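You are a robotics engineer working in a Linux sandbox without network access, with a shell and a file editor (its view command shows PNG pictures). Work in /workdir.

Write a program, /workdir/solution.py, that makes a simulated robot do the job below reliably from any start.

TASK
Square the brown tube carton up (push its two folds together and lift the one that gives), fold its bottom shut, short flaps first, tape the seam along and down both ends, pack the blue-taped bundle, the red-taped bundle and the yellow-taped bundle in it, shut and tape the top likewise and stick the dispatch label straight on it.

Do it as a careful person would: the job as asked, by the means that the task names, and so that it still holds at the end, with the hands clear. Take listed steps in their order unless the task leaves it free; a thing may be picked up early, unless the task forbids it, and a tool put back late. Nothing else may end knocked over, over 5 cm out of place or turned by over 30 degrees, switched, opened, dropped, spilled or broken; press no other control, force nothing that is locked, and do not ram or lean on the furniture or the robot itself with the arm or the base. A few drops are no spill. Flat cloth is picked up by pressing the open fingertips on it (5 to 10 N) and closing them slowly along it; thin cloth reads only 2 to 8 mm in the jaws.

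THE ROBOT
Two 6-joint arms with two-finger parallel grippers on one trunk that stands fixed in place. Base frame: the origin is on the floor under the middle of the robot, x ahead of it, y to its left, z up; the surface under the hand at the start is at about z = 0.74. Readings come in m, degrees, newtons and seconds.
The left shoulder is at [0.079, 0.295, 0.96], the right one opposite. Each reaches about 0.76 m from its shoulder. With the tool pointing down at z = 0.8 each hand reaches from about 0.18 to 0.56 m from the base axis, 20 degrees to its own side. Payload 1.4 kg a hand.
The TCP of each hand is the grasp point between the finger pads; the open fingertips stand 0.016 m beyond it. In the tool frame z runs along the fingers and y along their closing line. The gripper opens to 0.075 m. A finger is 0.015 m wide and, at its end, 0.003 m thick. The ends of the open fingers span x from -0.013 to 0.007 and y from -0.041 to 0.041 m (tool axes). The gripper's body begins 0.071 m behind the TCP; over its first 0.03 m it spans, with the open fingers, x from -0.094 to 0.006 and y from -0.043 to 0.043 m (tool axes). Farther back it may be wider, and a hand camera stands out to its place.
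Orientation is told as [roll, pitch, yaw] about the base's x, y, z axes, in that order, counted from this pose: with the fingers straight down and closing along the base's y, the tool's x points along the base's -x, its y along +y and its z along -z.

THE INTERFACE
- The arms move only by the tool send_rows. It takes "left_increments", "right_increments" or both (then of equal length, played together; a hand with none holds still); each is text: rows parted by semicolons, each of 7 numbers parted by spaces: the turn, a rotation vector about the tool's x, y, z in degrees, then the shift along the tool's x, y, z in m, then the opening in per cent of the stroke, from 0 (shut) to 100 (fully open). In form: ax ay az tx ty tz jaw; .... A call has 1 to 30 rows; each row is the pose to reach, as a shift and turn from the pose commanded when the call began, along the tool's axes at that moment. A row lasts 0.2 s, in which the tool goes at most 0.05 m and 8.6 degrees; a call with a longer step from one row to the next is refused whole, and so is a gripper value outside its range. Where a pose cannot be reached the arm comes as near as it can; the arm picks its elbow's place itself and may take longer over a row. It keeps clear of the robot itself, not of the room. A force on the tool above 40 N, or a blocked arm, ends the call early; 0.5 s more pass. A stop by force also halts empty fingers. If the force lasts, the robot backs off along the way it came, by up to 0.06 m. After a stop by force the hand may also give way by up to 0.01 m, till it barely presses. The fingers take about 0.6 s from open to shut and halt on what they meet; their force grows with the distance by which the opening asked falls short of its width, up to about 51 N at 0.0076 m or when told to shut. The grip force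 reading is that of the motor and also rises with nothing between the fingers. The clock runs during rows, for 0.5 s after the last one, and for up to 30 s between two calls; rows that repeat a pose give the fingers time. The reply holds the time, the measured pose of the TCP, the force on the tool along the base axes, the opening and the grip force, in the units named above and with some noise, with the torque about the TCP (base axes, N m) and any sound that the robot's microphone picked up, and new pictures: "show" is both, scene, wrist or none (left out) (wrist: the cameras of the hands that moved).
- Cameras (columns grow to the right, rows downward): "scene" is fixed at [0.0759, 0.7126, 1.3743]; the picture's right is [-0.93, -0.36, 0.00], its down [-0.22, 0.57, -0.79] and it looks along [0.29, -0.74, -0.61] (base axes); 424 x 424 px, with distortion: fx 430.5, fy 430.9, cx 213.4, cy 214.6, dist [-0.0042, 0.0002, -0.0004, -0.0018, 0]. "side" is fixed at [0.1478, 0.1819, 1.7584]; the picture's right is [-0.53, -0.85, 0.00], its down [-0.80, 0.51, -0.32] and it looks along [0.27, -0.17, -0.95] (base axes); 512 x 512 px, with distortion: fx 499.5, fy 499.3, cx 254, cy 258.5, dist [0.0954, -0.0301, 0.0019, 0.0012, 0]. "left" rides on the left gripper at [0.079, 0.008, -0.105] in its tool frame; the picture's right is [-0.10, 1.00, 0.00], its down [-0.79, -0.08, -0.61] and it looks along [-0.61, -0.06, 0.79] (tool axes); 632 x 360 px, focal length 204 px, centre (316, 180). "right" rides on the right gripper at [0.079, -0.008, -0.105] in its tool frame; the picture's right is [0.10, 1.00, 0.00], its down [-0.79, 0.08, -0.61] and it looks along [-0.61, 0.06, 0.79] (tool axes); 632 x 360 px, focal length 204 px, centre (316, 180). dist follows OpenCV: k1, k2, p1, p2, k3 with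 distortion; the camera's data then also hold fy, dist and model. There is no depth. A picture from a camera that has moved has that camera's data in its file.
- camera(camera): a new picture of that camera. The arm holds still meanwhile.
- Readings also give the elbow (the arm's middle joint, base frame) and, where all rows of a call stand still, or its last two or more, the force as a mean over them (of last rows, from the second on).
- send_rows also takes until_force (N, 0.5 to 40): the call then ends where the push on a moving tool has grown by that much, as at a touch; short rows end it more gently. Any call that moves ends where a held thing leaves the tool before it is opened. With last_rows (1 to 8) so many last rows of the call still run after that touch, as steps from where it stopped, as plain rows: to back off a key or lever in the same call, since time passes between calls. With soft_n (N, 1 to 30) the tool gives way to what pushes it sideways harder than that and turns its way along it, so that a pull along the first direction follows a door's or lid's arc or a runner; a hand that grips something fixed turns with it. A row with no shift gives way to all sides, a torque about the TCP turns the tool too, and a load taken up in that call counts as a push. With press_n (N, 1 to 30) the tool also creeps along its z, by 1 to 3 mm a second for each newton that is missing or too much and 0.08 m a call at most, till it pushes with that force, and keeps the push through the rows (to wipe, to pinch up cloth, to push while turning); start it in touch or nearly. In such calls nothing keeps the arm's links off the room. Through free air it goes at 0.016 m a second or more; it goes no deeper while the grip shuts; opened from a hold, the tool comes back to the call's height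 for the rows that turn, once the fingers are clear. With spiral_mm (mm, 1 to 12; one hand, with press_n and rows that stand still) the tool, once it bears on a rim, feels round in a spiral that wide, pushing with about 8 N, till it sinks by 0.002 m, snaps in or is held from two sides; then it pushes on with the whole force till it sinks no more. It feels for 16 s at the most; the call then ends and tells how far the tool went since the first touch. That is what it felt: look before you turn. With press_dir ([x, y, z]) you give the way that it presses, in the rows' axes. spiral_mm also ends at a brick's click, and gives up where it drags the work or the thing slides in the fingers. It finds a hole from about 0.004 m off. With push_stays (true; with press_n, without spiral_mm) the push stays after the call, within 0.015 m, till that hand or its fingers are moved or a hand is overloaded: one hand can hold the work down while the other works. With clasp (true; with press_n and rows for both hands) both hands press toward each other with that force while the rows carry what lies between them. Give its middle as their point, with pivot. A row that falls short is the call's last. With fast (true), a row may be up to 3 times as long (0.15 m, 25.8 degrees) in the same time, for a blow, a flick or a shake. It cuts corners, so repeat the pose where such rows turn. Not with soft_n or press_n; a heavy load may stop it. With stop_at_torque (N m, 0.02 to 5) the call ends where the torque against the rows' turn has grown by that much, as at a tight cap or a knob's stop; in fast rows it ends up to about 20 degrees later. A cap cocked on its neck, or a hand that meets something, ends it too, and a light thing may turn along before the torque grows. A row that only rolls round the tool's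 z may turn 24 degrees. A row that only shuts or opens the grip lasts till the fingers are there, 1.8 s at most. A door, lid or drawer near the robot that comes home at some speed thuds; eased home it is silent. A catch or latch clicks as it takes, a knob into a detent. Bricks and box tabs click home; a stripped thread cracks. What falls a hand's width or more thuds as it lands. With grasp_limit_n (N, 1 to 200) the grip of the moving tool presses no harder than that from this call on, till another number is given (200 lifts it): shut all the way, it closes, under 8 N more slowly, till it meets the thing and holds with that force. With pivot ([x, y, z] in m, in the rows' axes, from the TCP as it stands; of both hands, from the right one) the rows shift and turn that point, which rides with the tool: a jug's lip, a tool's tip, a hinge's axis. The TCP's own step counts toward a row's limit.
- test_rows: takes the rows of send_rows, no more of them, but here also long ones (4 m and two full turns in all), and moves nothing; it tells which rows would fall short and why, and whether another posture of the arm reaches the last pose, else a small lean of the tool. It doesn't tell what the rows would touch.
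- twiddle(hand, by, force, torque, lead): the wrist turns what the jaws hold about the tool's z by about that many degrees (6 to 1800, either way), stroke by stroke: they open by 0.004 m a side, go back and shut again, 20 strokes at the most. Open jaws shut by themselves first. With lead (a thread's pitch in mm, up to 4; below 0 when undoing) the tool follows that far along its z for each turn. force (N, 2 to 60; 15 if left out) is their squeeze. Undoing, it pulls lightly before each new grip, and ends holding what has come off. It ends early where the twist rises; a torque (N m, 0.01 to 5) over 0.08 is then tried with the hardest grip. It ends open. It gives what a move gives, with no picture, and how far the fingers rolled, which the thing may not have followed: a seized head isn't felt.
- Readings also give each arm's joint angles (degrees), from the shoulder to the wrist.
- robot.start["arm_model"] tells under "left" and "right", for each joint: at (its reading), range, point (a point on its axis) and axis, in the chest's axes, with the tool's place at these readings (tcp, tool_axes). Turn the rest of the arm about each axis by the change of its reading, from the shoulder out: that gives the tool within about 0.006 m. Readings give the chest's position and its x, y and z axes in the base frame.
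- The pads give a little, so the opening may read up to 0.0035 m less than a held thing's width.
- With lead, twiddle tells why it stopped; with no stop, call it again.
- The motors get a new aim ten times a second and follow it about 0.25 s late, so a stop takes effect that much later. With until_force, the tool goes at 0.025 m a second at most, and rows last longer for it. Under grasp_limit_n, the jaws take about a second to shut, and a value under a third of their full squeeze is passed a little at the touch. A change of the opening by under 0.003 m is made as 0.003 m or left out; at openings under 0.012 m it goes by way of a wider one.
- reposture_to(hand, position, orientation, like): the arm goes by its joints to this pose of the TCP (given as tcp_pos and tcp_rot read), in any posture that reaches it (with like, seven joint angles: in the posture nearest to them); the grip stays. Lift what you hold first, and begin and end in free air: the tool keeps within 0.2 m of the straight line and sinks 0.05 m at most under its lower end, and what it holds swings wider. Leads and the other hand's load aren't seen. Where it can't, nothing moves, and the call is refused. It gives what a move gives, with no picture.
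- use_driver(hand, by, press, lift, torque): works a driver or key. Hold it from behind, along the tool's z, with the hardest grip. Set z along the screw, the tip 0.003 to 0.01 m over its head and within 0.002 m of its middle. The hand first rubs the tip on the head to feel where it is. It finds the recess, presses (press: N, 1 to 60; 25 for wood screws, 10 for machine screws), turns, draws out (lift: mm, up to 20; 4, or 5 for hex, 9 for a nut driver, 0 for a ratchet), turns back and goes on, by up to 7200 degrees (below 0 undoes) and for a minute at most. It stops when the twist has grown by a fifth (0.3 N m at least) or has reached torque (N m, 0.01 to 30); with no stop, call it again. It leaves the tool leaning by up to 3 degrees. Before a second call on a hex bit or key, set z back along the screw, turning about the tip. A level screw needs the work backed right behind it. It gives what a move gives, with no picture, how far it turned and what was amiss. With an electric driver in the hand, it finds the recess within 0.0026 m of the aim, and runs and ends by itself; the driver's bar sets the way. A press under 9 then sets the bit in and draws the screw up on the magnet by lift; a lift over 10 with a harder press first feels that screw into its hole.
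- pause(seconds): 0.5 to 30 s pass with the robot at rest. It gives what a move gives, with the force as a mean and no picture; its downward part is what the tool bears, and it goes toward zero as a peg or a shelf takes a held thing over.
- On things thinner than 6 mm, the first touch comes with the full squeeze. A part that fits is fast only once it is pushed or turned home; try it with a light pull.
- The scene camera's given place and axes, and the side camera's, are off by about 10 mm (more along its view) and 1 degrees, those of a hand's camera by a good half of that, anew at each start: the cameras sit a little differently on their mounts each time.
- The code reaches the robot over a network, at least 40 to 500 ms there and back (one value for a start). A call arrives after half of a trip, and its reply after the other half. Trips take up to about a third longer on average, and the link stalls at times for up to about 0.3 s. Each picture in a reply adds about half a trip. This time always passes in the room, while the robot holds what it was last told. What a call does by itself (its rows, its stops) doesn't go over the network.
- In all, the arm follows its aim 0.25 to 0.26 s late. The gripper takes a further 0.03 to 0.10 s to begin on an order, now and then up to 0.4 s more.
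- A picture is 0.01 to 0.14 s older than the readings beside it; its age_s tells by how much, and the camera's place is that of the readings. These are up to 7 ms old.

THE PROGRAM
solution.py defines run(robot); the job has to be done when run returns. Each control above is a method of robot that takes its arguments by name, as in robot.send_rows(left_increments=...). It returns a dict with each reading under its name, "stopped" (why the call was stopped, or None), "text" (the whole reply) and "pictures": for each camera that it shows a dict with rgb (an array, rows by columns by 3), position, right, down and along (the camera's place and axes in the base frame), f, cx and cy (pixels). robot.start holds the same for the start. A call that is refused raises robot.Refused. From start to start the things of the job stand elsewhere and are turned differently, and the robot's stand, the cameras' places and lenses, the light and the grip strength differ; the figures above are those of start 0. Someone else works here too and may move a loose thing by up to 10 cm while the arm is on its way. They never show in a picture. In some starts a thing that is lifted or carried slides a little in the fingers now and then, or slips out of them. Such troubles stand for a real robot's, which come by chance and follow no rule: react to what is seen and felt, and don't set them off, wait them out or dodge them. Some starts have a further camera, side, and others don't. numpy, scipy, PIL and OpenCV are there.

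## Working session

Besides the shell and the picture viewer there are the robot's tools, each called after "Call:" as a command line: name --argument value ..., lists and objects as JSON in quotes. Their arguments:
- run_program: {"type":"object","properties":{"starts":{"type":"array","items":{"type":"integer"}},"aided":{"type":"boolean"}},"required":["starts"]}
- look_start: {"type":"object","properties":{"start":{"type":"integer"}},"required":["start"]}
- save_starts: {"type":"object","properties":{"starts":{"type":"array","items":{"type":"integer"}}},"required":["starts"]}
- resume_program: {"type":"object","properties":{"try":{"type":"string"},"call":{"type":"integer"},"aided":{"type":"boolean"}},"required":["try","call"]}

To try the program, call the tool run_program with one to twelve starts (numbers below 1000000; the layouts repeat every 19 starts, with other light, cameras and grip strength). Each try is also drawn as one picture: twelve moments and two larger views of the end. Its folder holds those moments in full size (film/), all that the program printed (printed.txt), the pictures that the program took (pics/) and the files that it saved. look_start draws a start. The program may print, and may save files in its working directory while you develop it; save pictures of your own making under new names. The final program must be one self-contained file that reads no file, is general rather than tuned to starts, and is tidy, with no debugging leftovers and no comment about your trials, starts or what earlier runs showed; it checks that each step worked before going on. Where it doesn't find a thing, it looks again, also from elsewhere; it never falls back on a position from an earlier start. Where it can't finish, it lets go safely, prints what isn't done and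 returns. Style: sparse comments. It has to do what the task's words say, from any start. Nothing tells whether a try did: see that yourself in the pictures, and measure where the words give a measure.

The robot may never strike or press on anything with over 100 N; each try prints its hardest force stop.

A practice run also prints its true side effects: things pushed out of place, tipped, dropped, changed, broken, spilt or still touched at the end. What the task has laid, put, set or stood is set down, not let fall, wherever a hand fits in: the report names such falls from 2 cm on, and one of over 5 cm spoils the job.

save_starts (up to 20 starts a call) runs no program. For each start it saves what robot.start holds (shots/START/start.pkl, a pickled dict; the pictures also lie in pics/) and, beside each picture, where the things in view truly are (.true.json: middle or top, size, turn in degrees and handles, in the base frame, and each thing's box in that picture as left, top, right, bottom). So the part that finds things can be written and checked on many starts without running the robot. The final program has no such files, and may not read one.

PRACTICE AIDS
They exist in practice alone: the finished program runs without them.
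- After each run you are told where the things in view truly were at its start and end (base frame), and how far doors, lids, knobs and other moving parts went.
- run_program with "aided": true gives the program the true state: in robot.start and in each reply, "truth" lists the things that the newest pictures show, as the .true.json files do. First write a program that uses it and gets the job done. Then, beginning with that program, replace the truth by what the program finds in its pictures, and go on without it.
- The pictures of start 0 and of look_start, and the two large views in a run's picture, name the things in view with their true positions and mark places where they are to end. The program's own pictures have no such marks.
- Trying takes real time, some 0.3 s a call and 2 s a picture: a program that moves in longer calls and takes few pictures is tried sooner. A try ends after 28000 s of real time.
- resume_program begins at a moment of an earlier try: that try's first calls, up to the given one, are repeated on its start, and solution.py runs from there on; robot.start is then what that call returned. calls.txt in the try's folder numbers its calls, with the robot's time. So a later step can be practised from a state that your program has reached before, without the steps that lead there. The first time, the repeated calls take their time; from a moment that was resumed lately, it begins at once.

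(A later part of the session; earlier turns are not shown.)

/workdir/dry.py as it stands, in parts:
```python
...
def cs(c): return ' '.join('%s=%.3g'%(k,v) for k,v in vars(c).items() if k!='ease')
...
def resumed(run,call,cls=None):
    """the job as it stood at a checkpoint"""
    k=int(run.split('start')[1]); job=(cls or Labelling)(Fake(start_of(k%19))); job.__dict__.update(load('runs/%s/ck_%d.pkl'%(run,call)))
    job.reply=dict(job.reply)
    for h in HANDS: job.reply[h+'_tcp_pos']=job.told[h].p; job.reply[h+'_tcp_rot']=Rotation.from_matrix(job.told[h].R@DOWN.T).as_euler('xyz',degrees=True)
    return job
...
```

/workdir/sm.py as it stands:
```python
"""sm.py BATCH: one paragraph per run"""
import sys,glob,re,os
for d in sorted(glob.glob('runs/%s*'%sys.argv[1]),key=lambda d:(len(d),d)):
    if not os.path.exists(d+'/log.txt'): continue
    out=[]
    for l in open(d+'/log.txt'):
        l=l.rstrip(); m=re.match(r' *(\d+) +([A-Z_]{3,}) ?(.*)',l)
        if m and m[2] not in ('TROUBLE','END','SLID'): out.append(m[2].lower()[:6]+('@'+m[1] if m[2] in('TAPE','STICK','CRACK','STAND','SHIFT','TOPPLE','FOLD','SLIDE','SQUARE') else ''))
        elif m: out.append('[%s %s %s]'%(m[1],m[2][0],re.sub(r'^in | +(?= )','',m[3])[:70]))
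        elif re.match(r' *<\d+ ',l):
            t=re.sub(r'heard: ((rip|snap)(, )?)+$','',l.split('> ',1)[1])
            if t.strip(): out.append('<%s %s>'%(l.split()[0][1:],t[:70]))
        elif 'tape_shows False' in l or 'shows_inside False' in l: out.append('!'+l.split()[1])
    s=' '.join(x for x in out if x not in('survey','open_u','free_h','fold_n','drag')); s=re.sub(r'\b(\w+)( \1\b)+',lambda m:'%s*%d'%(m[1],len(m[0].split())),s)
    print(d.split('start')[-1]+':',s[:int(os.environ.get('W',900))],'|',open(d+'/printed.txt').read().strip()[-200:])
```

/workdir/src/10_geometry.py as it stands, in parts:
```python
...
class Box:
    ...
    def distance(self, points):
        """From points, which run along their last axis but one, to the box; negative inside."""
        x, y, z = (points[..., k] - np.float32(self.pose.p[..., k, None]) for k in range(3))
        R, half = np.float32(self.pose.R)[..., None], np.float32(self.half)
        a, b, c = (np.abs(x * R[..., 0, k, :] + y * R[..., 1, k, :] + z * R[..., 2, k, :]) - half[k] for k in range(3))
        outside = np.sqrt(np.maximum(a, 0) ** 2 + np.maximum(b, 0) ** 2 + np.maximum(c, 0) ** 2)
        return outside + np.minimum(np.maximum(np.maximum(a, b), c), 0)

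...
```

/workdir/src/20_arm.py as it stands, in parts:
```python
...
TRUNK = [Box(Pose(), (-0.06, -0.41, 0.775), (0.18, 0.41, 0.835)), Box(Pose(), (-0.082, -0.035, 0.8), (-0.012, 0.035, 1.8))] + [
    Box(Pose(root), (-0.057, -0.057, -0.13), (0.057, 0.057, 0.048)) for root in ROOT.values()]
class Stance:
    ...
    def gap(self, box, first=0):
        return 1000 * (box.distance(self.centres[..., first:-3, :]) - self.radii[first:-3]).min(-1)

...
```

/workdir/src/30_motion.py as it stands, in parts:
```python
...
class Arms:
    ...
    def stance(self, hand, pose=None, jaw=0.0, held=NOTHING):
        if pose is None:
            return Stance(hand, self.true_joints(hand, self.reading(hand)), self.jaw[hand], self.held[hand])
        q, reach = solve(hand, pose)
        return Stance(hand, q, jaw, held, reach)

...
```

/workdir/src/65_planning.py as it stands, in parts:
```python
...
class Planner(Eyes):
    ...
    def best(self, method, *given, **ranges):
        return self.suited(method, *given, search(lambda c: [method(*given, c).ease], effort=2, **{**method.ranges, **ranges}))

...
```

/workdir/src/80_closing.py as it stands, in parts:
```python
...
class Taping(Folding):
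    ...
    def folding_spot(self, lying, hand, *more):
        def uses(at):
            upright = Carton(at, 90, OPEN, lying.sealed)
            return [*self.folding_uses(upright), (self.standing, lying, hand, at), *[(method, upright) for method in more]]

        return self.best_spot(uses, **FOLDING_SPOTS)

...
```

```bash
cd /workdir && cat src/70_opening.py
```

```text
# ---------------------------------------------------------------- clearing the table

WORK_PLACE = vec(0.38, -0.08, TABLE)


class Clearing(Planner):
    @plan(facing=EITHER, lean=(-10, 0, 55, 12))
    def taking(self, at, bundle, c):
        grip = with_point(TIP, vec(0, 0, 0.011), aim(90 * (1 - sign(c.facing)), c.lean))
        path = (at @ grip).moved(z=column(0.07, 0))
        ease = self.ease(self.stance("left", path, bundle.jaw), without=[bundle.name], avoid=self.boxes["carton"])
        return SimpleNamespace(ease=ease + 6, grip=grip, ready={"left": (path.listed()[0], bundle.jaw)})

    def parking(self, at, bundle, grip):
        """How well a place suits a bundle: for the hand, among the other things, and for being away from the work."""
        box, upright = bundle.boxes(at)[0], with_point(TIP, vec(0, 0, 0.011), aim(90 * (1 - sign(grip.R[1, 1]))))
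        hands = [self.ease(self.stance("left", (at @ g).moved(z=column(0.07, 0)), bundle.jaw), without=[bundle.name]) for g in (grip, upright)]
        points = box.points((7, 2, 1))
        remote = np.minimum(norm(points - WORK_PLACE) - 0.53, FLAT.boxes(self.carton.at)[0].distance(points) - 0.16).min(-1)
        return 2 * least(*hands), 2 * least(self.room(box, [bundle.name]) - 30, self.support(box) - 15), 400 * np.minimum(remote, 0)

    def parking_place(self, bundle, grip):
        """A better place for a bundle, or None."""
        c = search(lambda c: self.parking(spot(c.x, c.y, c.yaw), bundle, grip), 12, 2,
                   x=(0.2, 0.42, 0.6, 2), y=(0.1, 0.7, 0.75, 2), yaw=(-180, 0, 180, 0))
        goal = spot(c.x, c.y, c.yaw)
        (hand, _, remote), (*fits, better) = self.parking(self.at[bundle.name], bundle, grip), self.parking(goal, bundle, grip)
        return goal if min(fits) > 0 and (better > remote + 10 or hand < 20) else None

    def park(self, bundle):
        motion = self.best(self.taking, self.at[bundle.name], bundle)
        goal = self.parking_place(bundle, motion.grip)
        if goal:
            self.lift(bundle, self.taking, bundle, facing=motion.c.facing)
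            self.lay(bundle, goal)

    def clear_table(self):
        self.place(Lying(self.at["carton"], 2))
        waiting = sorted(BUNDLES, key=lambda bundle: norm(self.at[bundle.name].p - self.carton.at.p))

        def park_next():
            self.park(waiting[-1])
            waiting.pop()

        self.persist(lambda: not waiting, park_next, 8)


# ---------------------------------------------------------------- squaring the carton up

FOLD, HINGE, FLAP_EDGE, FORK = vec(-0.123, 0, 0.002), vec(0.12, 0, 0.003), 0.1305, 60


def toward(at, x=0.0, y=0.0, z=0.0):
    return act(at.R, vec(x, y, z))


def on_wall(at, angle, radius, out=0.0, along=0.0):
    """A place on the rising wall of the lying carton."""
    return at @ (HINGE + vec(radius * cos(angle) + out * sin(angle), along, radius * sin(angle) - out * cos(angle)))


def pinch(flap, along, radius, facing, lean):
    return with_point(TIP, flap @ vec(0, along, radius), flap.R @ aim(90 * facing, lean))


class Opening(Clearing):
    cracked, pin_height, right_error, packed = False, 0.0055, 0.0, ()

    @plan(left_along=(-0.04, 0, 0.04, 1), left_yaw=(-150, -45, 60, 1), left_lean=(0, 15, 45),
          right_along=(-0.04, 0, 0.04, 1), right_yaw=(-60, 45, 150, 1), right_lean=(0, 15, 45))
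    def sliding(self, carton, goal, c):
        lying = isinstance(carton, Lying)
        places = ((-0.085, 0.008), (0.105, 0.011)) if lying else ((0.09, carton.height + 0.002), (-0.09, carton.height + 0.002))
        turns = aim(c.left_yaw - carton.at.yaw, c.left_lean), aim(c.right_yaw - carton.at.yaw, c.right_lean)
        tips = {hand: carton.at.blend(goal, column(0, 0.25, 0.5, 0.75, 1)) @ with_point(TIP, vec(x, along, z), R)
                for hand, (x, z), along, R in zip(HANDS, places, (c.left_along, c.right_along), turns)}
        on_way, clear = carton.at.blend(goal, column(0.25, 0.5, 0.75, 1)), 0.04 + lying * WIDTH * sin(carton.corner)
        ease = least(self.ease(*[self.stance(hand, tips[hand].moved(z=column(clear, 0, 0, 0, 0))) for hand in HANDS]),
                     15 * lying + self.room(FLAT.boxes(on_way)[0] if lying else carton.but(at=on_way).bulk()),
                     15 + self.support(Box(on_way, (-0.12, -0.07, 0), (0.12, 0.07, 0))))
        return SimpleNamespace(ease=ease, tips=tips, clear=clear, ready={hand: (tips[hand].listed()[0].moved(z=clear), 0) for hand in HANDS})

    def slide(self, goal):
        """Both hands press on the flat or shut carton and draw it along."""
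        m, before = self.prepare(self.sliding, goal), self.carton
        down, pull = (9.0, 4.0) if self.packed else (4.0, 2.2 if isinstance(before, Lying) else 1.4)
        ends = {hand: m.tips[hand].listed() for hand in HANDS}
        self.move(0.05, **{hand: [ends[hand][0].moved(z=0.005), pushing(hand, ends[hand][0], -down * UP)] for hand in HANDS})
        self.move(0.05, 15, **{hand: pushing(hand, m.tips[hand], pull * unit(ends[hand][-1].p - ends[hand][0].p) - down * UP) for hand in HANDS})
        self.move(0.06, **{hand: [ends[hand][-1], ends[hand][-1].moved(z=m.clear + 0.01)] for hand in HANDS})
        self.place(before.but(at=goal))
        self.review(HANDS, before, *self.guesses())
        self.cracked &= self.carton.corner > 6

    @plan(end=EITHER, pin_at=(-0.07, 0.005, 0.01), pin_turn=(-36, 0, 36, 3), pin_tilt=(7, 9, 10), camera=EITHER, swing=(-42, 0, 42, 7), lean=(36, 44, 54))
    def cracking(self, carton, c):
        at, end, camera = carton.at, sign(c.end), sign(c.camera)
        R = at.R @ rx(-end * c.pin_tilt) @ aim(90 * end + c.pin_turn)
        pin = with_point(vec(0.007, 0, 0.016), at @ vec(c.pin_at, end * FLAP_EDGE, 0), R)
        out = toward(at, y=end)
        finger = TIP - vec(0, camera * 0.2 * STROKE, 0)
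        R = at.R @ aim(180 + c.swing, c.lean, 90 * camera)
        angles = column(1, 3, 6, 10, 15, 20, 25, 30)
        lift = with_point(finger, on_wall(at, angles, 0.148, along=end * 0.103) - 0.002 * UP, R)
        inward = np.minimum(angles, 4)
        force = toward(at, -inward * cos(angles) - 2 * sin(angles), 0, 2 * cos(angles) - inward * sin(angles))
        beside = with_point(finger, on_wall(at, column(10, 5, 0, 0, 15, 30), column(0.18, 0.18, 0.18, 0.14, 0.14, 0.14), along=end * 0.103), R)
        risen = carton.but(corner=30)
        left = self.stance("left", Pose(pin.p + out * column(0.015, 0.015, 0.015, -0.012, -0.012, -0.012)[..., None], pin.R))
        ease = least(self.ease(left, self.stance("right", beside, 40)), self.ease(left, touch=risen.boxes()) + 8,
                     self.room(Box(at, (-0.124, -0.131, 0), (0.284, 0.131, 0.1))), 15 + self.support(Box(at, (-0.12, -0.07, 0), (0.12, 0.07, 0))))
        start = with_point(finger, at @ vec(0.295, end * 0.103, 0.001), R)
        return SimpleNamespace(ease=ease, pin=pin, out=out, lift=lift, force=force, finger=finger, start=start,
                               ready={"left": (Pose(pin.p + 0.012 * out + 0.035 * UP, pin.R), 0), "right": (start.moved(z=0.03), 40)})

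    def crack(self):
        """The left fingertip pins the rim of the lower flap, which stands out a little, while the right lifts the fold."""
        m = self.prepare(self.cracking)
        outside = Pose(m.pin.p + 0.01 * m.out, m.pin.R)
        higher = self.feel_table(left=outside, right=m.start)
        level, near = outside.moved(z=higher["left"] + self.pin_height), vec(0.004, 0.004, 0.0012)
        self.exact(near, left=level, right=m.start.moved(z=higher["right"] + 0.0035))
        for inward in (0.007, 0.013, 0.019):
            self.exact(near, left=Pose(level.p - inward * m.out, level.R))
        pinned = Pose(self.tool("left").p - 0.003 * UP, m.pin.R)
        pushed = m.out * min(0.0, (pinned.p - m.pin.p) @ m.out + 0.004)
        self.move(0.04, left=pushing("left", pinned.moved(z=-0.002), -3 * UP - 0.3 * m.out))
        rim = self.tool("left").p[2] - outside.p[2] - higher["left"]
        self.pin_height += -0.0015 if rim > 0.005 else 0.0008
        if rim > 0.005:
            self.move(0.05, left=[pinned, m.ready["left"][0]])
            raise Trouble("the fingertip has missed the flap's rim")
        self.move(0.05, left=pushing("left", pinned, -11 * UP - 0.5 * m.out))
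        for inward in (0.012, 0.024):
            self.exact(near, right=m.start.moved(*pushed + toward(self.carton.at, -inward, 0, higher["right"] + 0.0025)))
        self.move(0.03, right=pushing("right", m.lift.moved(*pushed + higher["right"] * UP), m.force, m.finger))
        self.move(0.05, left=[pinned, Pose(pinned.p + 0.015 * m.out + 0.012 * UP, pinned.R), m.ready["left"][0].moved(z=0.03)])
        at = self.carton.at.moved(*pushed)
        away = toward(at, 1)
        top = self.tool("right")
        self.move(0.05, right=[Pose(top.p + 0.03 * away - 0.035 * UP, top.R), m.start.moved(z=0.012), m.start.moved(z=0.05)])
        self.place(self.carton.but(at=at, corner=6))
        self.cracked, self.right_error = True, higher["right"]
        self.review(HANDS)

    @plan(left_tilt=(-25, 0, 25), left_camera=EITHER, right_tilt=(-25, 0, 25), right_camera=EITHER, lean=(25, 30, 35))
    def squaring(self, carton, c):
        at, camera = carton.at, sign(c.right_camera)

        def left(angle, out=0.0):
            R = at.R @ rx(c.left_tilt) @ aim(0, np.interp(angle, (50, 100), (31, 58)), 90 * sign(c.left_camera))
            return with_point(TIP, at @ (FOLD - vec(out, 0, 0)), R)

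        R, finger = at.R @ rx(c.right_tilt) @ aim(180, c.lean, 90 * camera), TIP - vec(0, camera * FORK * STROKE / 200, 0)

        def right(angle, out=0.0):
            deep = np.interp(angle, (60, 110), (0.013, 0.022))
            slope = np.maximum(angle, 90 - c.lean)
            fold = on_wall(at, angle, WIDTH, CARD / 2) + (0.002 + self.right_error) * UP
            return with_point(finger, fold + toward(at, out - deep * cos(slope), 0, -deep * sin(slope)), R)

        angles, outs = column(5, 30, 60, 90, 115), column(0.02, 0, 0, 0, 0)
        backing = self.stance("left", left(angles, outs))
        ease = least(self.ease(backing, self.stance("right", right(angles, outs), FORK)), backing.gap(TRUNK[0]) - 15,
                     self.ease(self.stance("left", left(115).along(z=-0.08))), self.ease(self.stance("right", right(135), FORK)),
                     self.room(Box(at, (-0.124, -0.131, 0), (0.28, 0.131, 0.1))), self.room(Box(at, (-0.24, -0.131, 0.05), (0.2, 0.131, 0.167))))
        angle = np.maximum(carton.corner, 5)
        return SimpleNamespace(ease=ease, left=left, right=right, finger=finger,
                               ready={"left": (left(angle, 0.018).moved(z=0.03), 0), "right": (right(angle, 0.025).moved(z=0.03), FORK)})

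    def square(self):
        """The hands push the two folds together while the right one, forked over its fold, rises; bent well past square, the tube stays so."""
        m = self.prepare(self.squaring)
        at, first = self.carton.at, max(self.carton.corner, 5)
        self.exact(0.002, left=m.left(first, 0.006).moved(z=0.006), right=m.right(first, 0.018))
        self.move(0.05, left=pushing("left", m.left(first, 0.006), -6 * UP))
        at = at.along(-0.006)
        m = self.squaring(self.carton.but(at=at), m.c)
        angles = column(first, first, *np.arange(first, 90, 5), 90, 95, 100, 105, 110, 115, 118)
        push = np.interp(angles, (15, 30, 45, 60, 80, 90, 118), (12, 9.5, 7.5, 5, 3, 2.5, 1))
        push[:2] *= column(0.25, 0.65)
        right = m.right(angles)
        line = unit(at @ FOLD - right @ m.finger) * push[..., None] + UP * np.interp(angles, (80, 100, 118), (0.5, 0, -3))[..., None]
        backing = -line * vec(0.8, 0.8, 0) - UP * np.interp(angles, (30, 80), (6, 2))[..., None]
        lefts, rights = pushing("left", m.left(angles), backing).listed(), pushing("right", right, line, m.finger).listed()
        half, self.cracked = max(3, int((angles < 48).sum())), False
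        try:
            self.move(0.04, left=lefts[:half], right=rights[:half])
            between = (self.tool("right") @ m.finger - self.tool("left") @ TIP) - (right.listed()[half - 1] @ m.finger - at @ FOLD)
            if between @ toward(at, 1) > 0.025:
                raise Trouble("the tube has stayed flat")
            self.move(0.04, left=lefts[half:], right=rights[half:])
        except Trouble:
            self.settle(*HANDS)
            reached = angles[norm(right.p - self.tool("right").p).argmin()]
            self.move(0.05, right=[m.right(np.linspace(reached, first, 6), 0.008), m.right(first, 0.04), m.right(first, 0.04).moved(z=0.03)])
            raise
        self.move(0.04, right=pushing("right", m.right(118), -4 * UP))
        self.move(0.1, left=m.left(115).along(z=-0.08))
        self.place(self.carton.but(at=at, corner=122))
        self.rest("left")
        angles, down = column(122, 126, 130, 135, 135, 135, 125, 115, 105, 95), column(4, 4, 4, 4, 5, 5, 2.5, 2, 1.5, 0)
        self.move(0.05, right=[pushing("right", m.right(angles), toward(at, 0, 0, -down)), m.right(95, 0.03).moved(z=0.05)])
        self.place(self.carton.but(corner=88))
        self.review(HANDS, *self.guesses())

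    def open_up(self):
        x, y, yaw = *self.carton.at.p[:2], self.carton.at.yaw
        begun = self.carton.corner > 15 or self.cracked

        def uses(carton):
            return [(self.squaring, carton)] + ([] if begun else [(self.cracking, carton), (self.grasping, carton.but(corner=88), "right")])

        if self.well_placed(uses, -6 if begun else 12, self.sliding, self.slide, x=(0.25, x, 0.6), y=(-0.25, y, 0.35), yaw=(yaw - 50, yaw, yaw + 50)):
            self.square() if begun else self.crack()

    def square_up(self):
        self.persist(lambda: self.carton.corner > 68, self.open_up, 10)

    # ------------------------------------------------------------ standing it up

    def upper_pinch(self, carton, bend, c):
        return pinch(carton.flap(1, -bend), c.along, FLAP - 0.035, sign(c.facing), c.lean)

    @plan(facing=EITHER, lean=(-20, 25, 70, 2), along=(-0.06, 0, 0.06, 2), bend=(5, 15, 25), slant=(-1.5, 0, 1.5, 2))
    def grasping(self, carton, hand, c):
        first = self.upper_pinch(carton, c.bend, c)

        def astride(out):
            return with_point(TIP, carton.flap(1, 2) @ vec(0, c.along + c.slant * out, FLAP - 0.035 + out), first.R)

        arm = self.stance(hand, astride(column(0.05, 0)), 70)
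        ease = least(self.ease(arm, touch=[carton.leaf(1, 2)]), 8 + self.ease(arm, avoid=[carton.leaf(k) for k in (0, 2, 3)]))
        return SimpleNamespace(ease=ease, first=first, astride=astride)

    @plan(**grasping.ranges, last=(70, 85, 90))
    def standing(self, carton, hand, goal, c):
        goal = goal.turned(rz(180.0 * (np.abs(wrap(goal.yaw - carton.at.yaw - 30)) > 90)))
        grasp = self.grasping(carton, hand, c)
        grip, half = carton.frame.inv() @ self.upper_pinch(carton, 0, c), CARD + WIDTH / 2 * sin(carton.corner)
        foot, end = (carton.frame @ Pose((0, -half, -carton.height), rx(-90))), goal.along(y=-half)

        def tilted(foot, tilt):
            return foot @ Pose(R=rx(90 - tilt)) @ Pose((0, half, carton.height))

        share = column(*np.linspace(0, 1, 7))
        frames = tilted(foot.blend(end, share).moved(z=0.03), c.bend + share * (c.last - 5 - c.bend))
        tilts = c.last - 10 + column(0, 0.5, 1) * (100 - c.last)
        hinge = carton.frame.inv() @ carton.flap(1, 0)
        landing = tilted(end, tilts) @ hinge.turned(ry(-(tilts - np.minimum(tilts, c.last)))) @ (hinge.inv() @ grip)
        final = tilted(end, 90) @ hinge.turned(ry(c.last - 90)) @ (hinge.inv() @ grip)
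        bulk = Box(frames, (-0.13, -half, -carton.height), (0.13, half, FLAP))
        ease = least(grasp.ease, self.ease(self.stance(hand, frames @ grip)), self.ease(self.stance(hand, landing)), self.room(bulk),
                     25 + self.support(Carton(goal).bulk()), self.ease(self.stance(hand, final.along(z=-0.05), 50)))
        return SimpleNamespace(ease=ease, grasp=grasp, carry=frames @ grip, landing=landing, final=final, ready={hand: (grasp.astride(0.05), 70)})

    def stand(self, hand, goal):
        """Pinches the upper flap, swings the carton upright just clear of the table, and sets it down."""
        m = self.prepare(self.standing, hand, goal)
        lying = self.carton
        self.move(0.05, **{hand: [m.grasp.astride(0.05), m.grasp.astride(0)]})
        self.move(0.05, jaw={hand: 0}, **{hand: [m.grasp.first] * 3})
        if not 0.001 < self.width(hand) < 0.006:
            self.grip(hand, 60)
            raise Trouble("the flap is not in the fingers")
        upright = Carton(goal, min(lying.corner, 90), OPEN, lying.sealed)
        try:
            self.move(0.08, 25, **{hand: pushing(hand, m.carry, UP)})
            self.move(0.05, **{hand: m.landing})
            self.grip(hand, 50)
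            self.move(0.06, **{hand: m.final.along(z=-0.05)})
        except Trouble:
            self.withdraw()
        self.place(upright)
        self.review([hand], lying)
```

```bash
cd /workdir && W=170 python3 sm.py 142 | head -c 9000
```

```text
55: park*3 slide@102 crack@117 square@141 stand@160 crease*2 trap roll_i haul flatte tape@266 turn_g lay_ta slide@363 topple@377 stand@399 put_in*3 crease*2 trap roll_i haul  | 
57: park*3 slide@105 crack@120 square@146 <157 the left forearm leant on something, up to 7 N> <158 the left forearm leant on something, up to 4 N> stand@165 <168 right hand  | TROUBLE stand_up a move was cut short (out of reach)
58: park*3 slide@103 crack@118 slide@145 slide@159 crack@172 square@200 stand@219 crease*2 trap roll_i haul flatte tape@327 turn_g lay_ta slide@425 topple@439 stand@455 put_i | 
59: park*3 [92 T stand_by: there is no room for the arms] park slide@100 crack@116 square@142 <153 stopped in row 26 (right hand): the held thing left the tool; the comm> sta | TROUBLE stand_up a move was cut short (out of reach)
60: park*3 slide@68 slide@83 crack@96 square@122 stand@141 crease [164 T crease: a short flap has caught on a long one] spread*2 crease*2 haul trap roll_i haul flatte tape@31 | TROUBLE turn_over there is no room for the arms
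65: park*3 slide@106 slide@121 crack@134 square@159 <171 the left forearm leant on something, up to 7 N> <172 the left forearm leant on something, up to 6 N> <173 the left fo | 
66: park*3 slide@101 <110 left hand out of reach, approached as far as the arm can: row 8 (row 8> [110 T move: a move was cut short (out of reach)] slide@120 slide@134 crack@ | TROUBLE pack there is no room for the arms
67: park*3 slide@103 crack@119 square@144 <155 the left forearm leant on something, up to 6 N> <156 the left forearm leant on something, up to 5 N> <157 the left forearm lean | 
68: park*3 slide@87 slide@102 crack@115 square@141 stand@160 crease*2 trap roll_i haul [238 T haul: the carton is not where it was] haul flatte haul tape@300 turn_g lay_ta [3 | 
69: park*3 slide@107 crack@122 square@151 <162 stopped in row 20 (right hand): the held thing left the tool; the comm> stand@173 <176 right hand out of reach, approached as f | TROUBLE stand_up a move was cut short (out of reach)
70: park*3 slide@102 crack@118 square@142 stand@161 <164 right hand out of reach, approached as far as the arm can: row 1 (row > [164 T move: a move was cut short (out of rea | 
71: park*3 slide@102 crack@118 square@143 <154 the left forearm leant on something, up to 8 N> <155 the left forearm leant on something, up to 5 N> <156 the left forearm lean | TROUBLE stand_up a move was cut short (out of reach)
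```

```bash
cd /workdir && cat rg; cat sm.py | head -30; ./rg 142_start59 153 185 260 | head -c 7000
```

```text
#!/bin/bash
# rg RUN FROM TO [width] : the log between two calls
awk -v a=$2 -v b=$3 '{n=$1; sub(/^</,"",n); n+=0; if(n>=a&&n<=b) print}' runs/$1/log.txt | sed 's/; the commanded pose is now the measured one//; s/send_rows> //; s/  */ /g; s/\[ /[/g; s/ \]/]/g' | grep -v "${5:-^NOTHING}" | cut -c1-${4:-150}
"""sm.py BATCH: one paragraph per run"""
import sys,glob,re,os
for d in sorted(glob.glob('runs/%s*'%sys.argv[1]),key=lambda d:(len(d),d)):
    if not os.path.exists(d+'/log.txt'): continue
    out=[]
    for l in open(d+'/log.txt'):
        l=l.rstrip(); m=re.match(r' *(\d+) +([A-Z_]{3,}) ?(.*)',l)
        if m and m[2] not in ('TROUBLE','END','SLID'): out.append(m[2].lower()[:6]+('@'+m[1] if m[2] in('TAPE','STICK','CRACK','STAND','SHIFT','TOPPLE','FOLD','SLIDE','SQUARE') else ''))
        elif m: out.append('[%s %s %s]'%(m[1],m[2][0],re.sub(r'^in | +(?= )','',m[3])[:70]))
        elif re.match(r' *<\d+ ',l):
            t=re.sub(r'heard: ((rip|snap)(, )?)+$','',l.split('> ',1)[1])
            if t.strip(): out.append('<%s %s>'%(l.split()[0][1:],t[:70]))
        elif 'tape_shows False' in l or 'shows_inside False' in l: out.append('!'+l.split()[1])
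    s=' '.join(x for x in out if x not in('survey','open_u','free_h','fold_n','drag')); s=re.sub(r'\b(\w+)( \1\b)+',lambda m:'%s*%d'%(m[1],len(m[0].split())),s)
    print(d.split('start')[-1]+':',s[:int(os.environ.get('W',900))],'|',open(d+'/printed.txt').read().strip()[-200:])
 <153 stopped in row 26 (right hand): the held thing left the tool
 154 L[334 233 732.3] f[1.7 -6.4 -2.7] r11 w0.0 R[354 53 889.9] f[-0.3 0.9 -3.3] r4 w43.9 car(348 105 742 -89) lw109
 155 L[334 233 732.2] f[1.8 -6.4 -2.9] r10 w0.0 R[353 68 882.0] f[-0.3 -0.4 -3.4] r8 w43.9 lw116
 155 L[334 233 732.2] f[1.8 -6.4 -2.9] r10 w0.0 R[353 68 882.0] f[-0.3 -0.4 -3.4] r8 w43.9 
 156 R[355 65 881.8] f[-0.3 -1.4 -4.2] r4 w43.9 
 157 L[331 288 783.9] f[-0.5 1.7 1.2] r2 w0.0 
 160 R[358 -22 946.8] f[0.2 -1.1 2.5] r2 w43.5 car(343 89 742 -89) lw79
 164 inspect True L(0.351 0.100 -88.1) c79 f[-2 1 -3 4] share [0.76] n 420 true(0.343 0.089 0.742 -89.0)
 164 == stand_up
 164 plan grasping 30 [facing=0.391 lean=44 along=-0.0172 bend=16.6 slant=-0.247] 0.1s
 164 spot (0.384 -0.039 103.4) 34 13.3s
 164 STAND right (0.384 -0.039 103.4) t=262
 164 plan standing 28 [facing=0.189 lean=45.3 along=-0.0137 bend=16.2 slant=-0.0368 last=81.3] 1.5s
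 165 R[358 -22 949.2] f[0.1 -0.7 1.1] r2 w52.5 
 <167 right hand out of reach, approached as far as the arm can: row 30 (row 30: the arm would meet the robot's body; short by 0.028 m a
 167 TROUBLE in move: a move was cut short (out of reach)
 167 FREE_HANDS t=287
 175 locate None L(0.352 0.100 -88.1) c77 f[-1 2 0 -3] share [0.86, 0.75, 0.4, 0.39, 0.38] n 258 true(0.343 0.089 0.742 -89.0)
 175 plan grasping 30 [facing=0.366 lean=43.5 along=-0.0163 bend=17 slant=-0.217] 0.1s
 175 spot (0.388 -0.049 102.9) 35 11.2s
 175 STAND right (0.388 -0.049 102.9) t=293
 175 plan standing 28 [facing=0.769 lean=44.6 along=-0.0137 bend=16.2 slant=-0.141 last=80.6] 1.7s
 <177 right hand out of reach, approached as far as the arm can: row 12 (row 12: the arm would meet the robot's body; short by 0.019 m a
 177 TROUBLE in move: a move was cut short (out of reach)
 177 FREE_HANDS t=313
 185 locate None L(0.352 0.099 -88.4) c79 f[-2 2 0 -4] share [0.84, 0.84, 0.44, 0.44, 0.43] n 258 true(0.343 0.089 0.742 -89.0)
 185 plan grasping 30 [facing=0.502 lean=44 along=-0.0177 bend=16.7 slant=-0.237] 0.1s
 185 spot (0.381 -0.031 105.2) 35 11.8s
 185 STAND right (0.381 -0.031 105.2) t=320
 185 plan standing 28 [facing=0.0955 lean=45.3 along=-0.0138 bend=16.5 slant=-0.0418 last=80.6] 1.9s
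```

```bash
cd /workdir && W=900 python3 sm.py 142 | grep -E '^(60|66|70|68)' | head -c 5000; cat src/20_arm.py | sed -n 1,110p
```

```text
60: park*3 slide@68 slide@83 crack@96 square@122 stand@141 crease [164 T crease: a short flap has caught on a long one] spread*2 crease*2 haul trap roll_i haul flatte tape@315 [315 T tape: the carton leaves no room for the gun] haul tape@343 turn_g lay_ta [441 T lay_tape: the tape does not run along the seam and down both ends] tape@450 lay_ta [525 T lay_tape: the tape does not run along the seam and down both ends] tape@534 lay_ta [609 T lay_tape: the tape does not run along the seam and down both ends] tape@618 turn_g lay_ta [675 T lay_tape: the tape does not take] tape@694 lay_ta slide@769 [769 T stand_by: there is no room for the arms] slide@778 [778 T stand_by: there is no room for the arms] slide@786 [786 T stand_by: there is no room for the arms] slide@794 [794 T stand_by: there is no room for the arms] slide@802 [802 T stand_by: there is no room for the arms] slide@810 [810 T stand_b | TROUBLE turn_over there is no room for the arms
66: park*3 slide@101 <110 left hand out of reach, approached as far as the arm can: row 8 (row 8> [110 T move: a move was cut short (out of reach)] slide@120 slide@134 crack@147 square@172 stand@192 crease <213 the left wrist leant on something, up to 5 N> <214 the left wrist leant on something, up to 4 N> spread crease trap roll_i haul flatte tape@323 lay_ta topple@405 stand@428 put_in <456 heard: thud | stopped in row 20 (left hand): the held thing left the t> [456 S blue bundle [-6. 4. 9.] w38.4 -> [ 82. -37. 254.] w0.0] [456 T move: a move was cut short (stopped in row 20 (left hand): the hel] put_in park [468 T stand_by: there is no room for the arms] put_in park [476 T stand_by: there is no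 room for the arms] put_in park [484 T stand_by: there is no room for the arms] put_in park [492 T stand_by: there is no room for the arms] put_in park [500 T stand_by: there is no room for the arms] | TROUBLE pack there is no room for the arms
68: park*3 slide@87 slide@102 crack@115 square@141 stand@160 crease*2 trap roll_i haul [238 T haul: the carton is not where it was] haul flatte haul tape@300 turn_g lay_ta [396 T lay_tape: the tape does not run along the seam and down both ends] tape@405 lay_ta [480 T lay_tape: the tape does not run along the seam and down both ends] tape@489 lay_ta [564 T lay_tape: the tape does not run along the seam and down both ends] tape@572 turn_g lay_ta <641 the right wrist leant on something, up to 10 N> <642 the right wrist leant on something, up to 12 N> <643 the right wrist leant on something, up to 6 N> slide@664 topple@678 stand@694 put_in <730 the left forearm leant on something, up to 7 N> <731 the left forearm leant on something, up to 7 N> <732 the left forearm leant on something, up to 5 N> put_in <754 the left forearm leant on something, up to 5 N> put_in spread crease*2 trap roll_i haul  | 
70: park*3 slide@102 crack@118 square@142 stand@161 <164 right hand out of reach, approached as far as the arm can: row 1 (row > [164 T move: a move was cut short (out of reach)] stand@172 crease*2 trap roll_i haul flatte tape@278 lay_ta slide@360 topple@374 stand@396 put_in*3 crease*2 trap roll_i haul flatte tape@581 lay_ta stick@662 take_l lay_la wipe finish [709 E t=1424 cpu=167 MB=252] | 


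# ---------------------------------------------------------------- the arms' build

HANDS = ("left", "right")
OTHER = {"left": "right", "right": "left"}
ROOT = {"left": vec(0.06, 0.3, 0.96), "right": vec(0.06, -0.3, 0.96)}
UPPER, FORE, FORE_BEND = 0.264, math.hypot(0.245, 0.06), math.atan2(0.06, 0.245)
WRIST_LINK, WRIST_TO_TCP = 0.074, vec(0.044, 0, 0.1663)
LOW, HIGH = vec(-148, -88, 2, -88, -88, -118), vec(148, 118, 175, 88, 88, 118)
DOWN = np.diag([-1.0, 1.0, -1.0])
STROKE = 0.075

# Points of the tool: the fingertips, the fingers' straight edge, the camera's front.
TIP, EDGE, LENS = vec(-0.002, 0, 0.016), vec(0.007, 0, -0.012), vec(0.085, 0, -0.103)

STIFFNESS = np.radians([80, 80, 80, 11, 10, 10])
FRICTION_LAG = vec(0.2, 0.42, 0.1, 0.15, 0.17, 0.18)
LAG_SPREAD = vec(0.25, 0.45, 0.3, 0.3, 0.3, 0.3)
MOST_BEYOND = vec(0.115, 21.0)
LINK_GIVE = vec(0, 0.03, 0.02, 0.42, 0.45, 0.4)


def aim(yaw, lean=0.0, roll=0.0):
    """Fingers down with the camera behind them, leant toward the heading yaw, then rolled about themselves."""
    return rz(yaw) @ ry(-lean) @ DOWN @ rz(roll)


def with_point(point, place, R):
    """The tool's pose that has one of its points at a place."""
    return Pose(place - act(R, point), R)


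def forward(hand, q):
    """The tool's pose, and a point and the axis of each joint."""
    R1 = rz(q[..., 0])
    R3 = R1 @ ry(q[..., 1] + q[..., 2] - 90)
    R4 = R3 @ ry(q[..., 3])
    R = R4 @ rz(q[..., 4]) @ rx(q[..., 5]) @ ry(90)
    shoulder = ROOT[hand] + 0.02 * R1[..., 0]
    elbow = shoulder + UPPER * (R1 @ ry(q[..., 1]))[..., 2]
    knuckle = elbow + R3 @ vec(0.245, 0, 0.06)
    wrist = knuckle + WRIST_LINK * R4[..., 0]
    points = np.stack([shoulder - 0.02 * R1[..., 0], shoulder, elbow, knuckle, wrist, wrist], -2)
    axes = np.stack([R1[..., 2], R1[..., 1], R1[..., 1], R1[..., 1], R4[..., 2], R[..., 2]], -2)
    return Pose(wrist + R @ WRIST_TO_TCP, R), points, axes


def tool_at(hand, q):
    return forward(hand, q)[0]


def solve(hand, pose):
    """The joint angles for a pose, and the reach that is left."""
    wx, wy, wz = np.moveaxis(pose.p - pose.R @ WRIST_TO_TCP - ROOT[hand], -1, 0)
    q1 = np.arctan2(wy, wx)
    c, s = np.cos(q1), np.sin(q1)
    across = [c * pose.R[..., 1, k] - s * pose.R[..., 0, k] for k in range(3)]
    pitch = np.arctan2(-pose.R[..., 2, 2], c * pose.R[..., 0, 2] + s * pose.R[..., 1, 2])
    r = np.hypot(wx, wy) - 0.02 - WRIST_LINK * np.cos(pitch)
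    z = wz + WRIST_LINK * np.sin(pitch)
    d = np.hypot(r, z)
    bend = np.arccos(np.clip((d * d - UPPER ** 2 - FORE ** 2) / (2 * UPPER * FORE), -1, 0.995))
    q2 = np.arctan2(r, z) - np.arctan2(FORE * np.sin(bend), UPPER + FORE * np.cos(bend))
    q3 = bend + FORE_BEND
    q = vec(q1, q2, q3, pitch - q2 - q3 + math.pi / 2, np.arcsin(np.clip(across[2], -1, 1)), np.arctan2(across[0], across[1]))
    return wrap(np.degrees(q)), UPPER + FORE - 0.004 - d


def levers(hand, q, point):
    """The joint torques for a unit force along each base axis at a point of the tool."""
    tool, points, axes = forward(hand, q)
    return np.cross(axes, (tool @ point)[..., None, :] - points)


def strained(hand, q, force, point=TIP):
    return q + act(levers(hand, q, point), force) / STIFFNESS


def pushing(hand, pose, force, point=TIP):
    """The command under which the soft arm stands at this pose while it pushes with this force."""
    return tool_at(hand, strained(hand, solve(hand, pose)[0], force, point))


def sag(hand, q):
    """How far the links bend under their own weight, which the readings do not show."""
    tool, points, axes = forward(hand, q)
    middles = (points[..., 1:5, :] + points[..., 2:, :]) / 2
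    centres = np.concatenate([middles, (tool @ vec(-0.03, 0, -0.1))[..., None, :]], -2)
    weights = np.triu(np.tile(vec(13.7, 9.8, 4.5, 3.9, 8.8), (6, 1)), -1)
    arms = np.cross(axes[..., None, :], centres[..., None, :, :] - points[..., None, :])[..., 2]
    return -(arms * weights).sum(-1) * LINK_GIVE


# ---------------------------------------------------------------- room to move

FINGER = np.array([(-0.003, 0, 0.009, 0.007), (-0.008, 0.001, -0.008, 0.011), (-0.022, 0.004, -0.026, 0.014),
                   (-0.044, 0.008, -0.045, 0.015), (-0.010, 0.008, -0.050, 0.015), (-0.080, 0.013, -0.058, 0.012)])
HAND = np.array([(x, y, -0.086, 0.016) for x in (-0.079, -0.044, -0.009) for y in (-0.034, 0.034)]
                + [(-0.044, 0, -0.125, 0.034), (0.04, 0, -0.122, 0.01), (0.087, 0, -0.113, 0.019)])
WRIST = np.array([(0.074, 0, 0, 0.036), (0.08, 0, 0.03, 0.03), (0.071, 0, 0.065, 0.037)])
FOREARM = np.array([(0.248, 0, 0.057, 0.05), (0.2, 0, 0.062, 0.043), (0.15, 0, 0.066, 0.037), (0.1, 0, 0.06, 0.038), (0.032, 0, 0.054, 0.066)])
UPPER_ARM = np.array([(0, 0, 0.26, 0.047), (0, 0, 0.18, 0.058), (0, 0, 0.1, 0.055), (0, 0, 0.03, 0.06)])
FINGERS, GRIPPER = 2 * len(FINGER), 2 * len(FINGER) + len(HAND)
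NOTHING = np.zeros((0, 4))
ARM_GAP = 0.008
SWEEP = vec(7, 7, 6, 4.5, 3.5, 2)
TABLE_TOP = Box(Pose(), (-1, -2, TABLE - 1), (2, 2, TABLE))
TRUNK = [Box(Pose(), (-0.06, -0.41, 0.775), (0.18, 0.41, 0.835)), Box(Pose(), (-0.082, -0.035, 0.8), (-0.012, 0.035, 1.8))] + [
    Box(Pose(root), (-0.057, -0.057, -0.13), (0.057, 0.057, 0.048)) for root in ROOT.values()]
```

```bash
cd /workdir && for s in 57 59 69 70 71; do grep -h -m1 -A1 "plan standing" runs/142_start$s/log.txt | cut -c1-200; grep -h -m2 "out of reach, app" runs/142_start$s/log.txt | cut -c1-330; done; sed -n 110,180p src/20_arm.py; grep -n -E "^ *16[5-8] " runs/142_start59/calls.txt | cut -c1-400
```

```text
 165   plan standing 16 [facing=0.647 lean=62.2 along=-0.0456 bend=17.6 slant=-0.397 last=85.3] 1.7s
 166     R[320 94 947.4] f[ 0.  -0.   0.3] r1 w52.8 
   <168 send_rows> right hand out of reach, approached as far as the arm can: row 2 (row 2: the arm would meet the robot's body; short by 0.01 m and 
   <180 send_rows> right hand out of reach, approached as far as the arm can: row 26 (row 26: the arm would meet the robot's body; short by 0.004 m a
 164   plan standing 28 [facing=0.189 lean=45.3 along=-0.0137 bend=16.2 slant=-0.0368 last=81.3] 1.5s
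 165     R[358 -22 949.2] f[ 0.1 -0.7  1.1] r2 w52.5 
   <167 send_rows> right hand out of reach, approached as far as the arm can: row 30 (row 30: the arm would meet the robot's body; short by 0.028 m a
   <177 send_rows> right hand out of reach, approached as far as the arm can: row 12 (row 12: the arm would meet the robot's body; short by 0.019 m a
 173   plan standing 28 [facing=0.407 lean=45.5 along=-0.014 bend=16.2 slant=-0.143 last=84.1] 1.9s
 174     R[348 -42 947.3] f[ 0.  -0.7  1.4] r1 w52.6 
   <176 send_rows> right hand out of reach, approached as far as the arm can: row 27 (row 27: the arm would meet the robot's body; short by 0.02 m an
   <186 send_rows> right hand out of reach, approached as far as the arm can: row 16 (row 16: the arm would meet the robot's body; short by 0.011 m a
 161   plan standing 30 [facing=0.381 lean=44.3 along=-0.0148 bend=17.1 slant=-0.0722 last=84.6] 2.0s
 162     R[349 -21 946.3] f[-0.1 -0.1  0.6] r1 w52.1 
   <164 send_rows> right hand out of reach, approached as far as the arm can: row 1 (row 1: the arm would meet the robot's body; short by 0.005 m and
 162   plan standing 29 [facing=0.615 lean=45.5 along=-0.0159 bend=17.1 slant=-0.432 last=83.6] 1.6s
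 163     R[360 90 944.1] f[ 0.1 -0.6  1.2] r2 w52.3 
   <165 send_rows> right hand out of reach, approached as far as the arm can: row 5 (row 5: the arm would meet the robot's body; short by 0.007 m and
   <176 send_rows> right hand out of reach, approached as far as the arm can: row 30 (row 30: the arm would meet the robot's body; short by 0.009 m a
    Box(Pose(root), (-0.057, -0.057, -0.13), (0.057, 0.057, 0.048)) for root in ROOT.values()]


class Stance:
    """An arm at some joint angles, as balls that fill its fingers, its hand, what it holds and its links."""

    def __init__(self, hand, q, jaw=0.0, held=NOTHING, reach=1.0):
        self.hand, self.q, self.reach = hand, q, reach
        tool, points, _ = forward(hand, q)
        finger, base = FINGER + vec(0, jaw * STROKE / 200, 0, 0), rz(q[..., 0])
        links = [(tool.p, tool.R, np.vstack([finger, finger * vec(1, -1, 1, 1), HAND, held])),
                 (points[..., 3, :], base @ ry(q[..., 1:4].sum(-1) - 90), WRIST),
                 (points[..., 2, :], base @ ry(q[..., 1:3].sum(-1) - 90), FOREARM), (points[..., 1, :], base @ ry(q[..., 1]), UPPER_ARM)]
        centres = np.concatenate([p[..., None, :] + balls[:, :3] @ flip(R) for p, R, balls in links], -2)
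        self.centres = np.moveaxis(np.ascontiguousarray(np.moveaxis(centres, -1, 0), np.float32), 0, -1)
        self.radii = np.float32(np.concatenate([balls[:, 3] for _, _, balls in links]))

    def gap(self, box, first=0):
        return 1000 * (box.distance(self.centres[..., first:-3, :]) - self.radii[first:-3]).min(-1)

    def apart(self, other):
        a, b = np.ascontiguousarray(self.centres), other.centres
        gaps = -2 * a @ np.ascontiguousarray(flip(b))
        gaps += (a * a).sum(-1)[..., None] + 1e-6
        gaps += (b * b).sum(-1)[..., None, :]
        np.sqrt(gaps, out=gaps)
        gaps -= self.radii[:, None] + other.radii
        return 1000 * (gaps.reshape(*gaps.shape[:-2], -1).min(-1) - ARM_GAP)


def route(clearance, a, b, gap):
    """Joint angles that lead from a to b clear of everything, or None. A tree of short legs grows from each end."""
    rng, ends = np.random.default_rng(gap), [(q, clearance(q) - 2) for q in (a, b)]

    def far(u, v):
        return norm((u - v) * SWEEP)

    def free(q):
        return clearance(q) > np.minimum(gap, np.minimum(*[there + 0.1 * far(q, end) for end, there in ends]))

    def open_between(u, v):
        return free(np.linspace(u, v, 2 + int(far(u, v) / 6))).all()

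    def back(nodes, parents, k):
        return [nodes[k], *back(nodes, parents, parents[k])] if k else [nodes[0]]

    def tightened(way):
        ahead, way = [point for u, v in zip(way, way[1:]) for point in ((u + v) / 2, v)], way[:1]
        while ahead:
            skip = next((n for n in range(len(ahead) - 1, 0, -1) if open_between(way[-1], ahead[n])), 0)
            way, ahead = [*way, ahead[skip]], ahead[skip + 1:]
        return way

    if open_between(a, b):
        return [a, b]
    trees = [(a[None], [0]), (b[None], [0])]
    for step in range(160):
        (nodes, parents), (others, _) = trees[step % 2], trees[1 - step % 2]
        wanted = np.arange(len(others))[-16:]
        strays = np.vstack([nodes, others])[rng.integers(len(nodes) + len(others), size=32)] + rng.normal(size=(32, 6)) * rng.choice((30, 90), (32, 1)) / SWEEP
        aims = np.vstack([others[wanted], strays])
        nearest = far(aims[:, None], nodes).argmin(1)
        length = far(aims, nodes[nearest])
        legs = nodes[nearest] + (aims - nodes[nearest]) * (np.minimum(1, 90 / (length + 1e-9)) * column(*np.arange(1, 16) / 15))[..., None]
        reached = np.cumprod(free(legs), 0).sum(0)
        for k in np.flatnonzero(((reached == 15) & (length < 90))[:len(wanted)]):
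            way = back(nodes, parents, nearest[k])[::-1] + back(*trees[1 - step % 2], wanted[k])
            return tightened(tightened(tightened(way)[::-1])[::-1])[::-1 if step % 2 else 1]
        grown = np.flatnonzero(reached > 2)
        trees[step % 2] = np.vstack([nodes, legs[reached[grown] - 1, grown]]), [*parents, *nearest[grown]]
    return None
165:165 278.6 s send_rows
166:166 279.5 s reposture_to
167:167 286.6 s send_rows
168:168 287.4 s reposture_to
```

```bash
cd /workdir && ls runs/142_start59/ | head -30; cat > q1.py <<'EOF'
from dry import *
import glob
for run in ('142_start59','142_start57','142_start70'):
    cks=sorted(int(f.split('_')[-1][:-4]) for f in glob.glob('runs/%s/ck_*.pkl'%run))
    call={'142_start59':164,'142_start57':165,'142_start70':161}[run]
    job=resumed(run,call)
    goal=job.folding_spot(job.carton,'right')[0]
    m=job.best(job.standing,job.carton,'right',goal)
    P=m.ready['right'][0]; s=job.stance('right',P,70)
    print(run,cs(m.c),P.p.round(3),s.q.round(0),[round(float(s.gap(b))) for b in TRUNK], 'offset',job.offset['right'].round(1))
    d=TRUNK[0].distance(s.centres)-s.radii; print(d.argmin(), s.centres[d.argmin()])
    for b in TRUNK[1:]:
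        d=b.distance(s.centres[:-3])-s.radii[:-3]; print(d.argmin(), d.min().round(3),s.centres[d.argmin()])
EOF
./py q1.py; grep -h -m1 "out of reach, app" runs/142_start59/log.txt; diff <(sed -n '/def grasping/,/def stand(/p' old/src_141/70_opening.py) <(sed -n '/def grasping/,/def stand(/p' src/70_opening.py)
```

```text
calls.txt
ck_0.pkl
ck_100.pkl
ck_116.pkl
ck_142.pkl
ck_164.pkl
ck_167.pkl
ck_175.pkl
ck_177.pkl
ck_185.pkl
ck_187.pkl
ck_195.pkl
ck_197.pkl
ck_205.pkl
ck_207.pkl
ck_215.pkl
ck_217.pkl
ck_48.pkl
ck_67.pkl
ck_84.pkl
ck_92.pkl
film
film.png
log.txt
o_0054.jpg
o_0059.jpg
o_0067.jpg
o_0071.jpg
o_0076.jpg
o_0084.jpg
142_start59 facing=0.189 lean=45.3 along=-0.0137 bend=16.2 slant=-0.0368 last=81.3 [0.198 0.035 0.902] [ 90.  20. 160. -75. -41. -68.] [31, 34, 183, 62] offset [ 0.5 -0.9  0.1 -3.1  2.2 -1.3]
4 [0.149 0.005 0.881]
23 0.034 [ 0.059 -0.043  1.007]
11 0.183 [0.115 0.048 0.967]
24 0.062 [ 0.059 -0.131  0.96 ]
142_start57 facing=0.647 lean=62.2 along=-0.0456 bend=17.6 slant=-0.397 last=85.3 [0.162 0.123 0.903] [ 93.  29. 146. -76. -32. -69.] [30, 19, 110, 119] offset [-3.  -1.5  1.2 -1.   0.7  4.4]
4 [0.119 0.085 0.88 ]
23 0.019 [0.044 0.01  1.003]
0 0.11 [0.156 0.133 0.878]
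24 0.119 [ 0.049 -0.074  0.947]
142_start70 facing=0.381 lean=44.3 along=-0.0148 bend=17.1 slant=-0.0722 last=84.6 [0.187 0.021 0.902] [ 92.  17. 165. -76. -39. -68.] [32, 34, 202, 40] offset [ 1.6 -0.  -0.4 -0.6 -2.8 -1.3]
4 [ 0.139 -0.012  0.882]
23 0.034 [ 0.053 -0.064  1.01 ]
11 0.202 [0.104 0.029 0.968]
24 0.04 [ 0.056 -0.153  0.963]
   <167 send_rows> right hand out of reach, approached as far as the arm can: row 30 (row 30: the arm would meet the robot's body; short by 0.028 m a
3,5c3,9
<         arm = self.stance(hand, first.along(z=column(-0.05, 0)), 70)
<         ease = least(self.ease(arm, touch=[carton.leaf(1, -c.bend)]), 8 + self.ease(arm, avoid=[carton.leaf(k) for k in (0, 2, 3)]))
<         return SimpleNamespace(ease=ease, first=first)
---
> 
>         def astride(out):
>             return with_point(TIP, carton.flap(1, 2) @ vec(0, c.along + c.slant * out, FLAP - 0.035 + out), first.R)
> 
>         arm = self.stance(hand, astride(column(0.05, 0)), 70)
>         ease = least(self.ease(arm, touch=[carton.leaf(1, 2)]), 8 + self.ease(arm, avoid=[carton.leaf(k) for k in (0, 2, 3)]))
>         return SimpleNamespace(ease=ease, first=first, astride=astride)
26,27c30
<         return SimpleNamespace(ease=ease, first=grasp.first, carry=frames @ grip, landing=landing, final=final,
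<                                ready={hand: (grasp.first.along(z=-0.055), 70)})
---
>         return SimpleNamespace(ease=ease, grasp=grasp, carry=frames @ grip, landing=landing, final=final, ready={hand: (grasp.astride(0.05), 70)})
```

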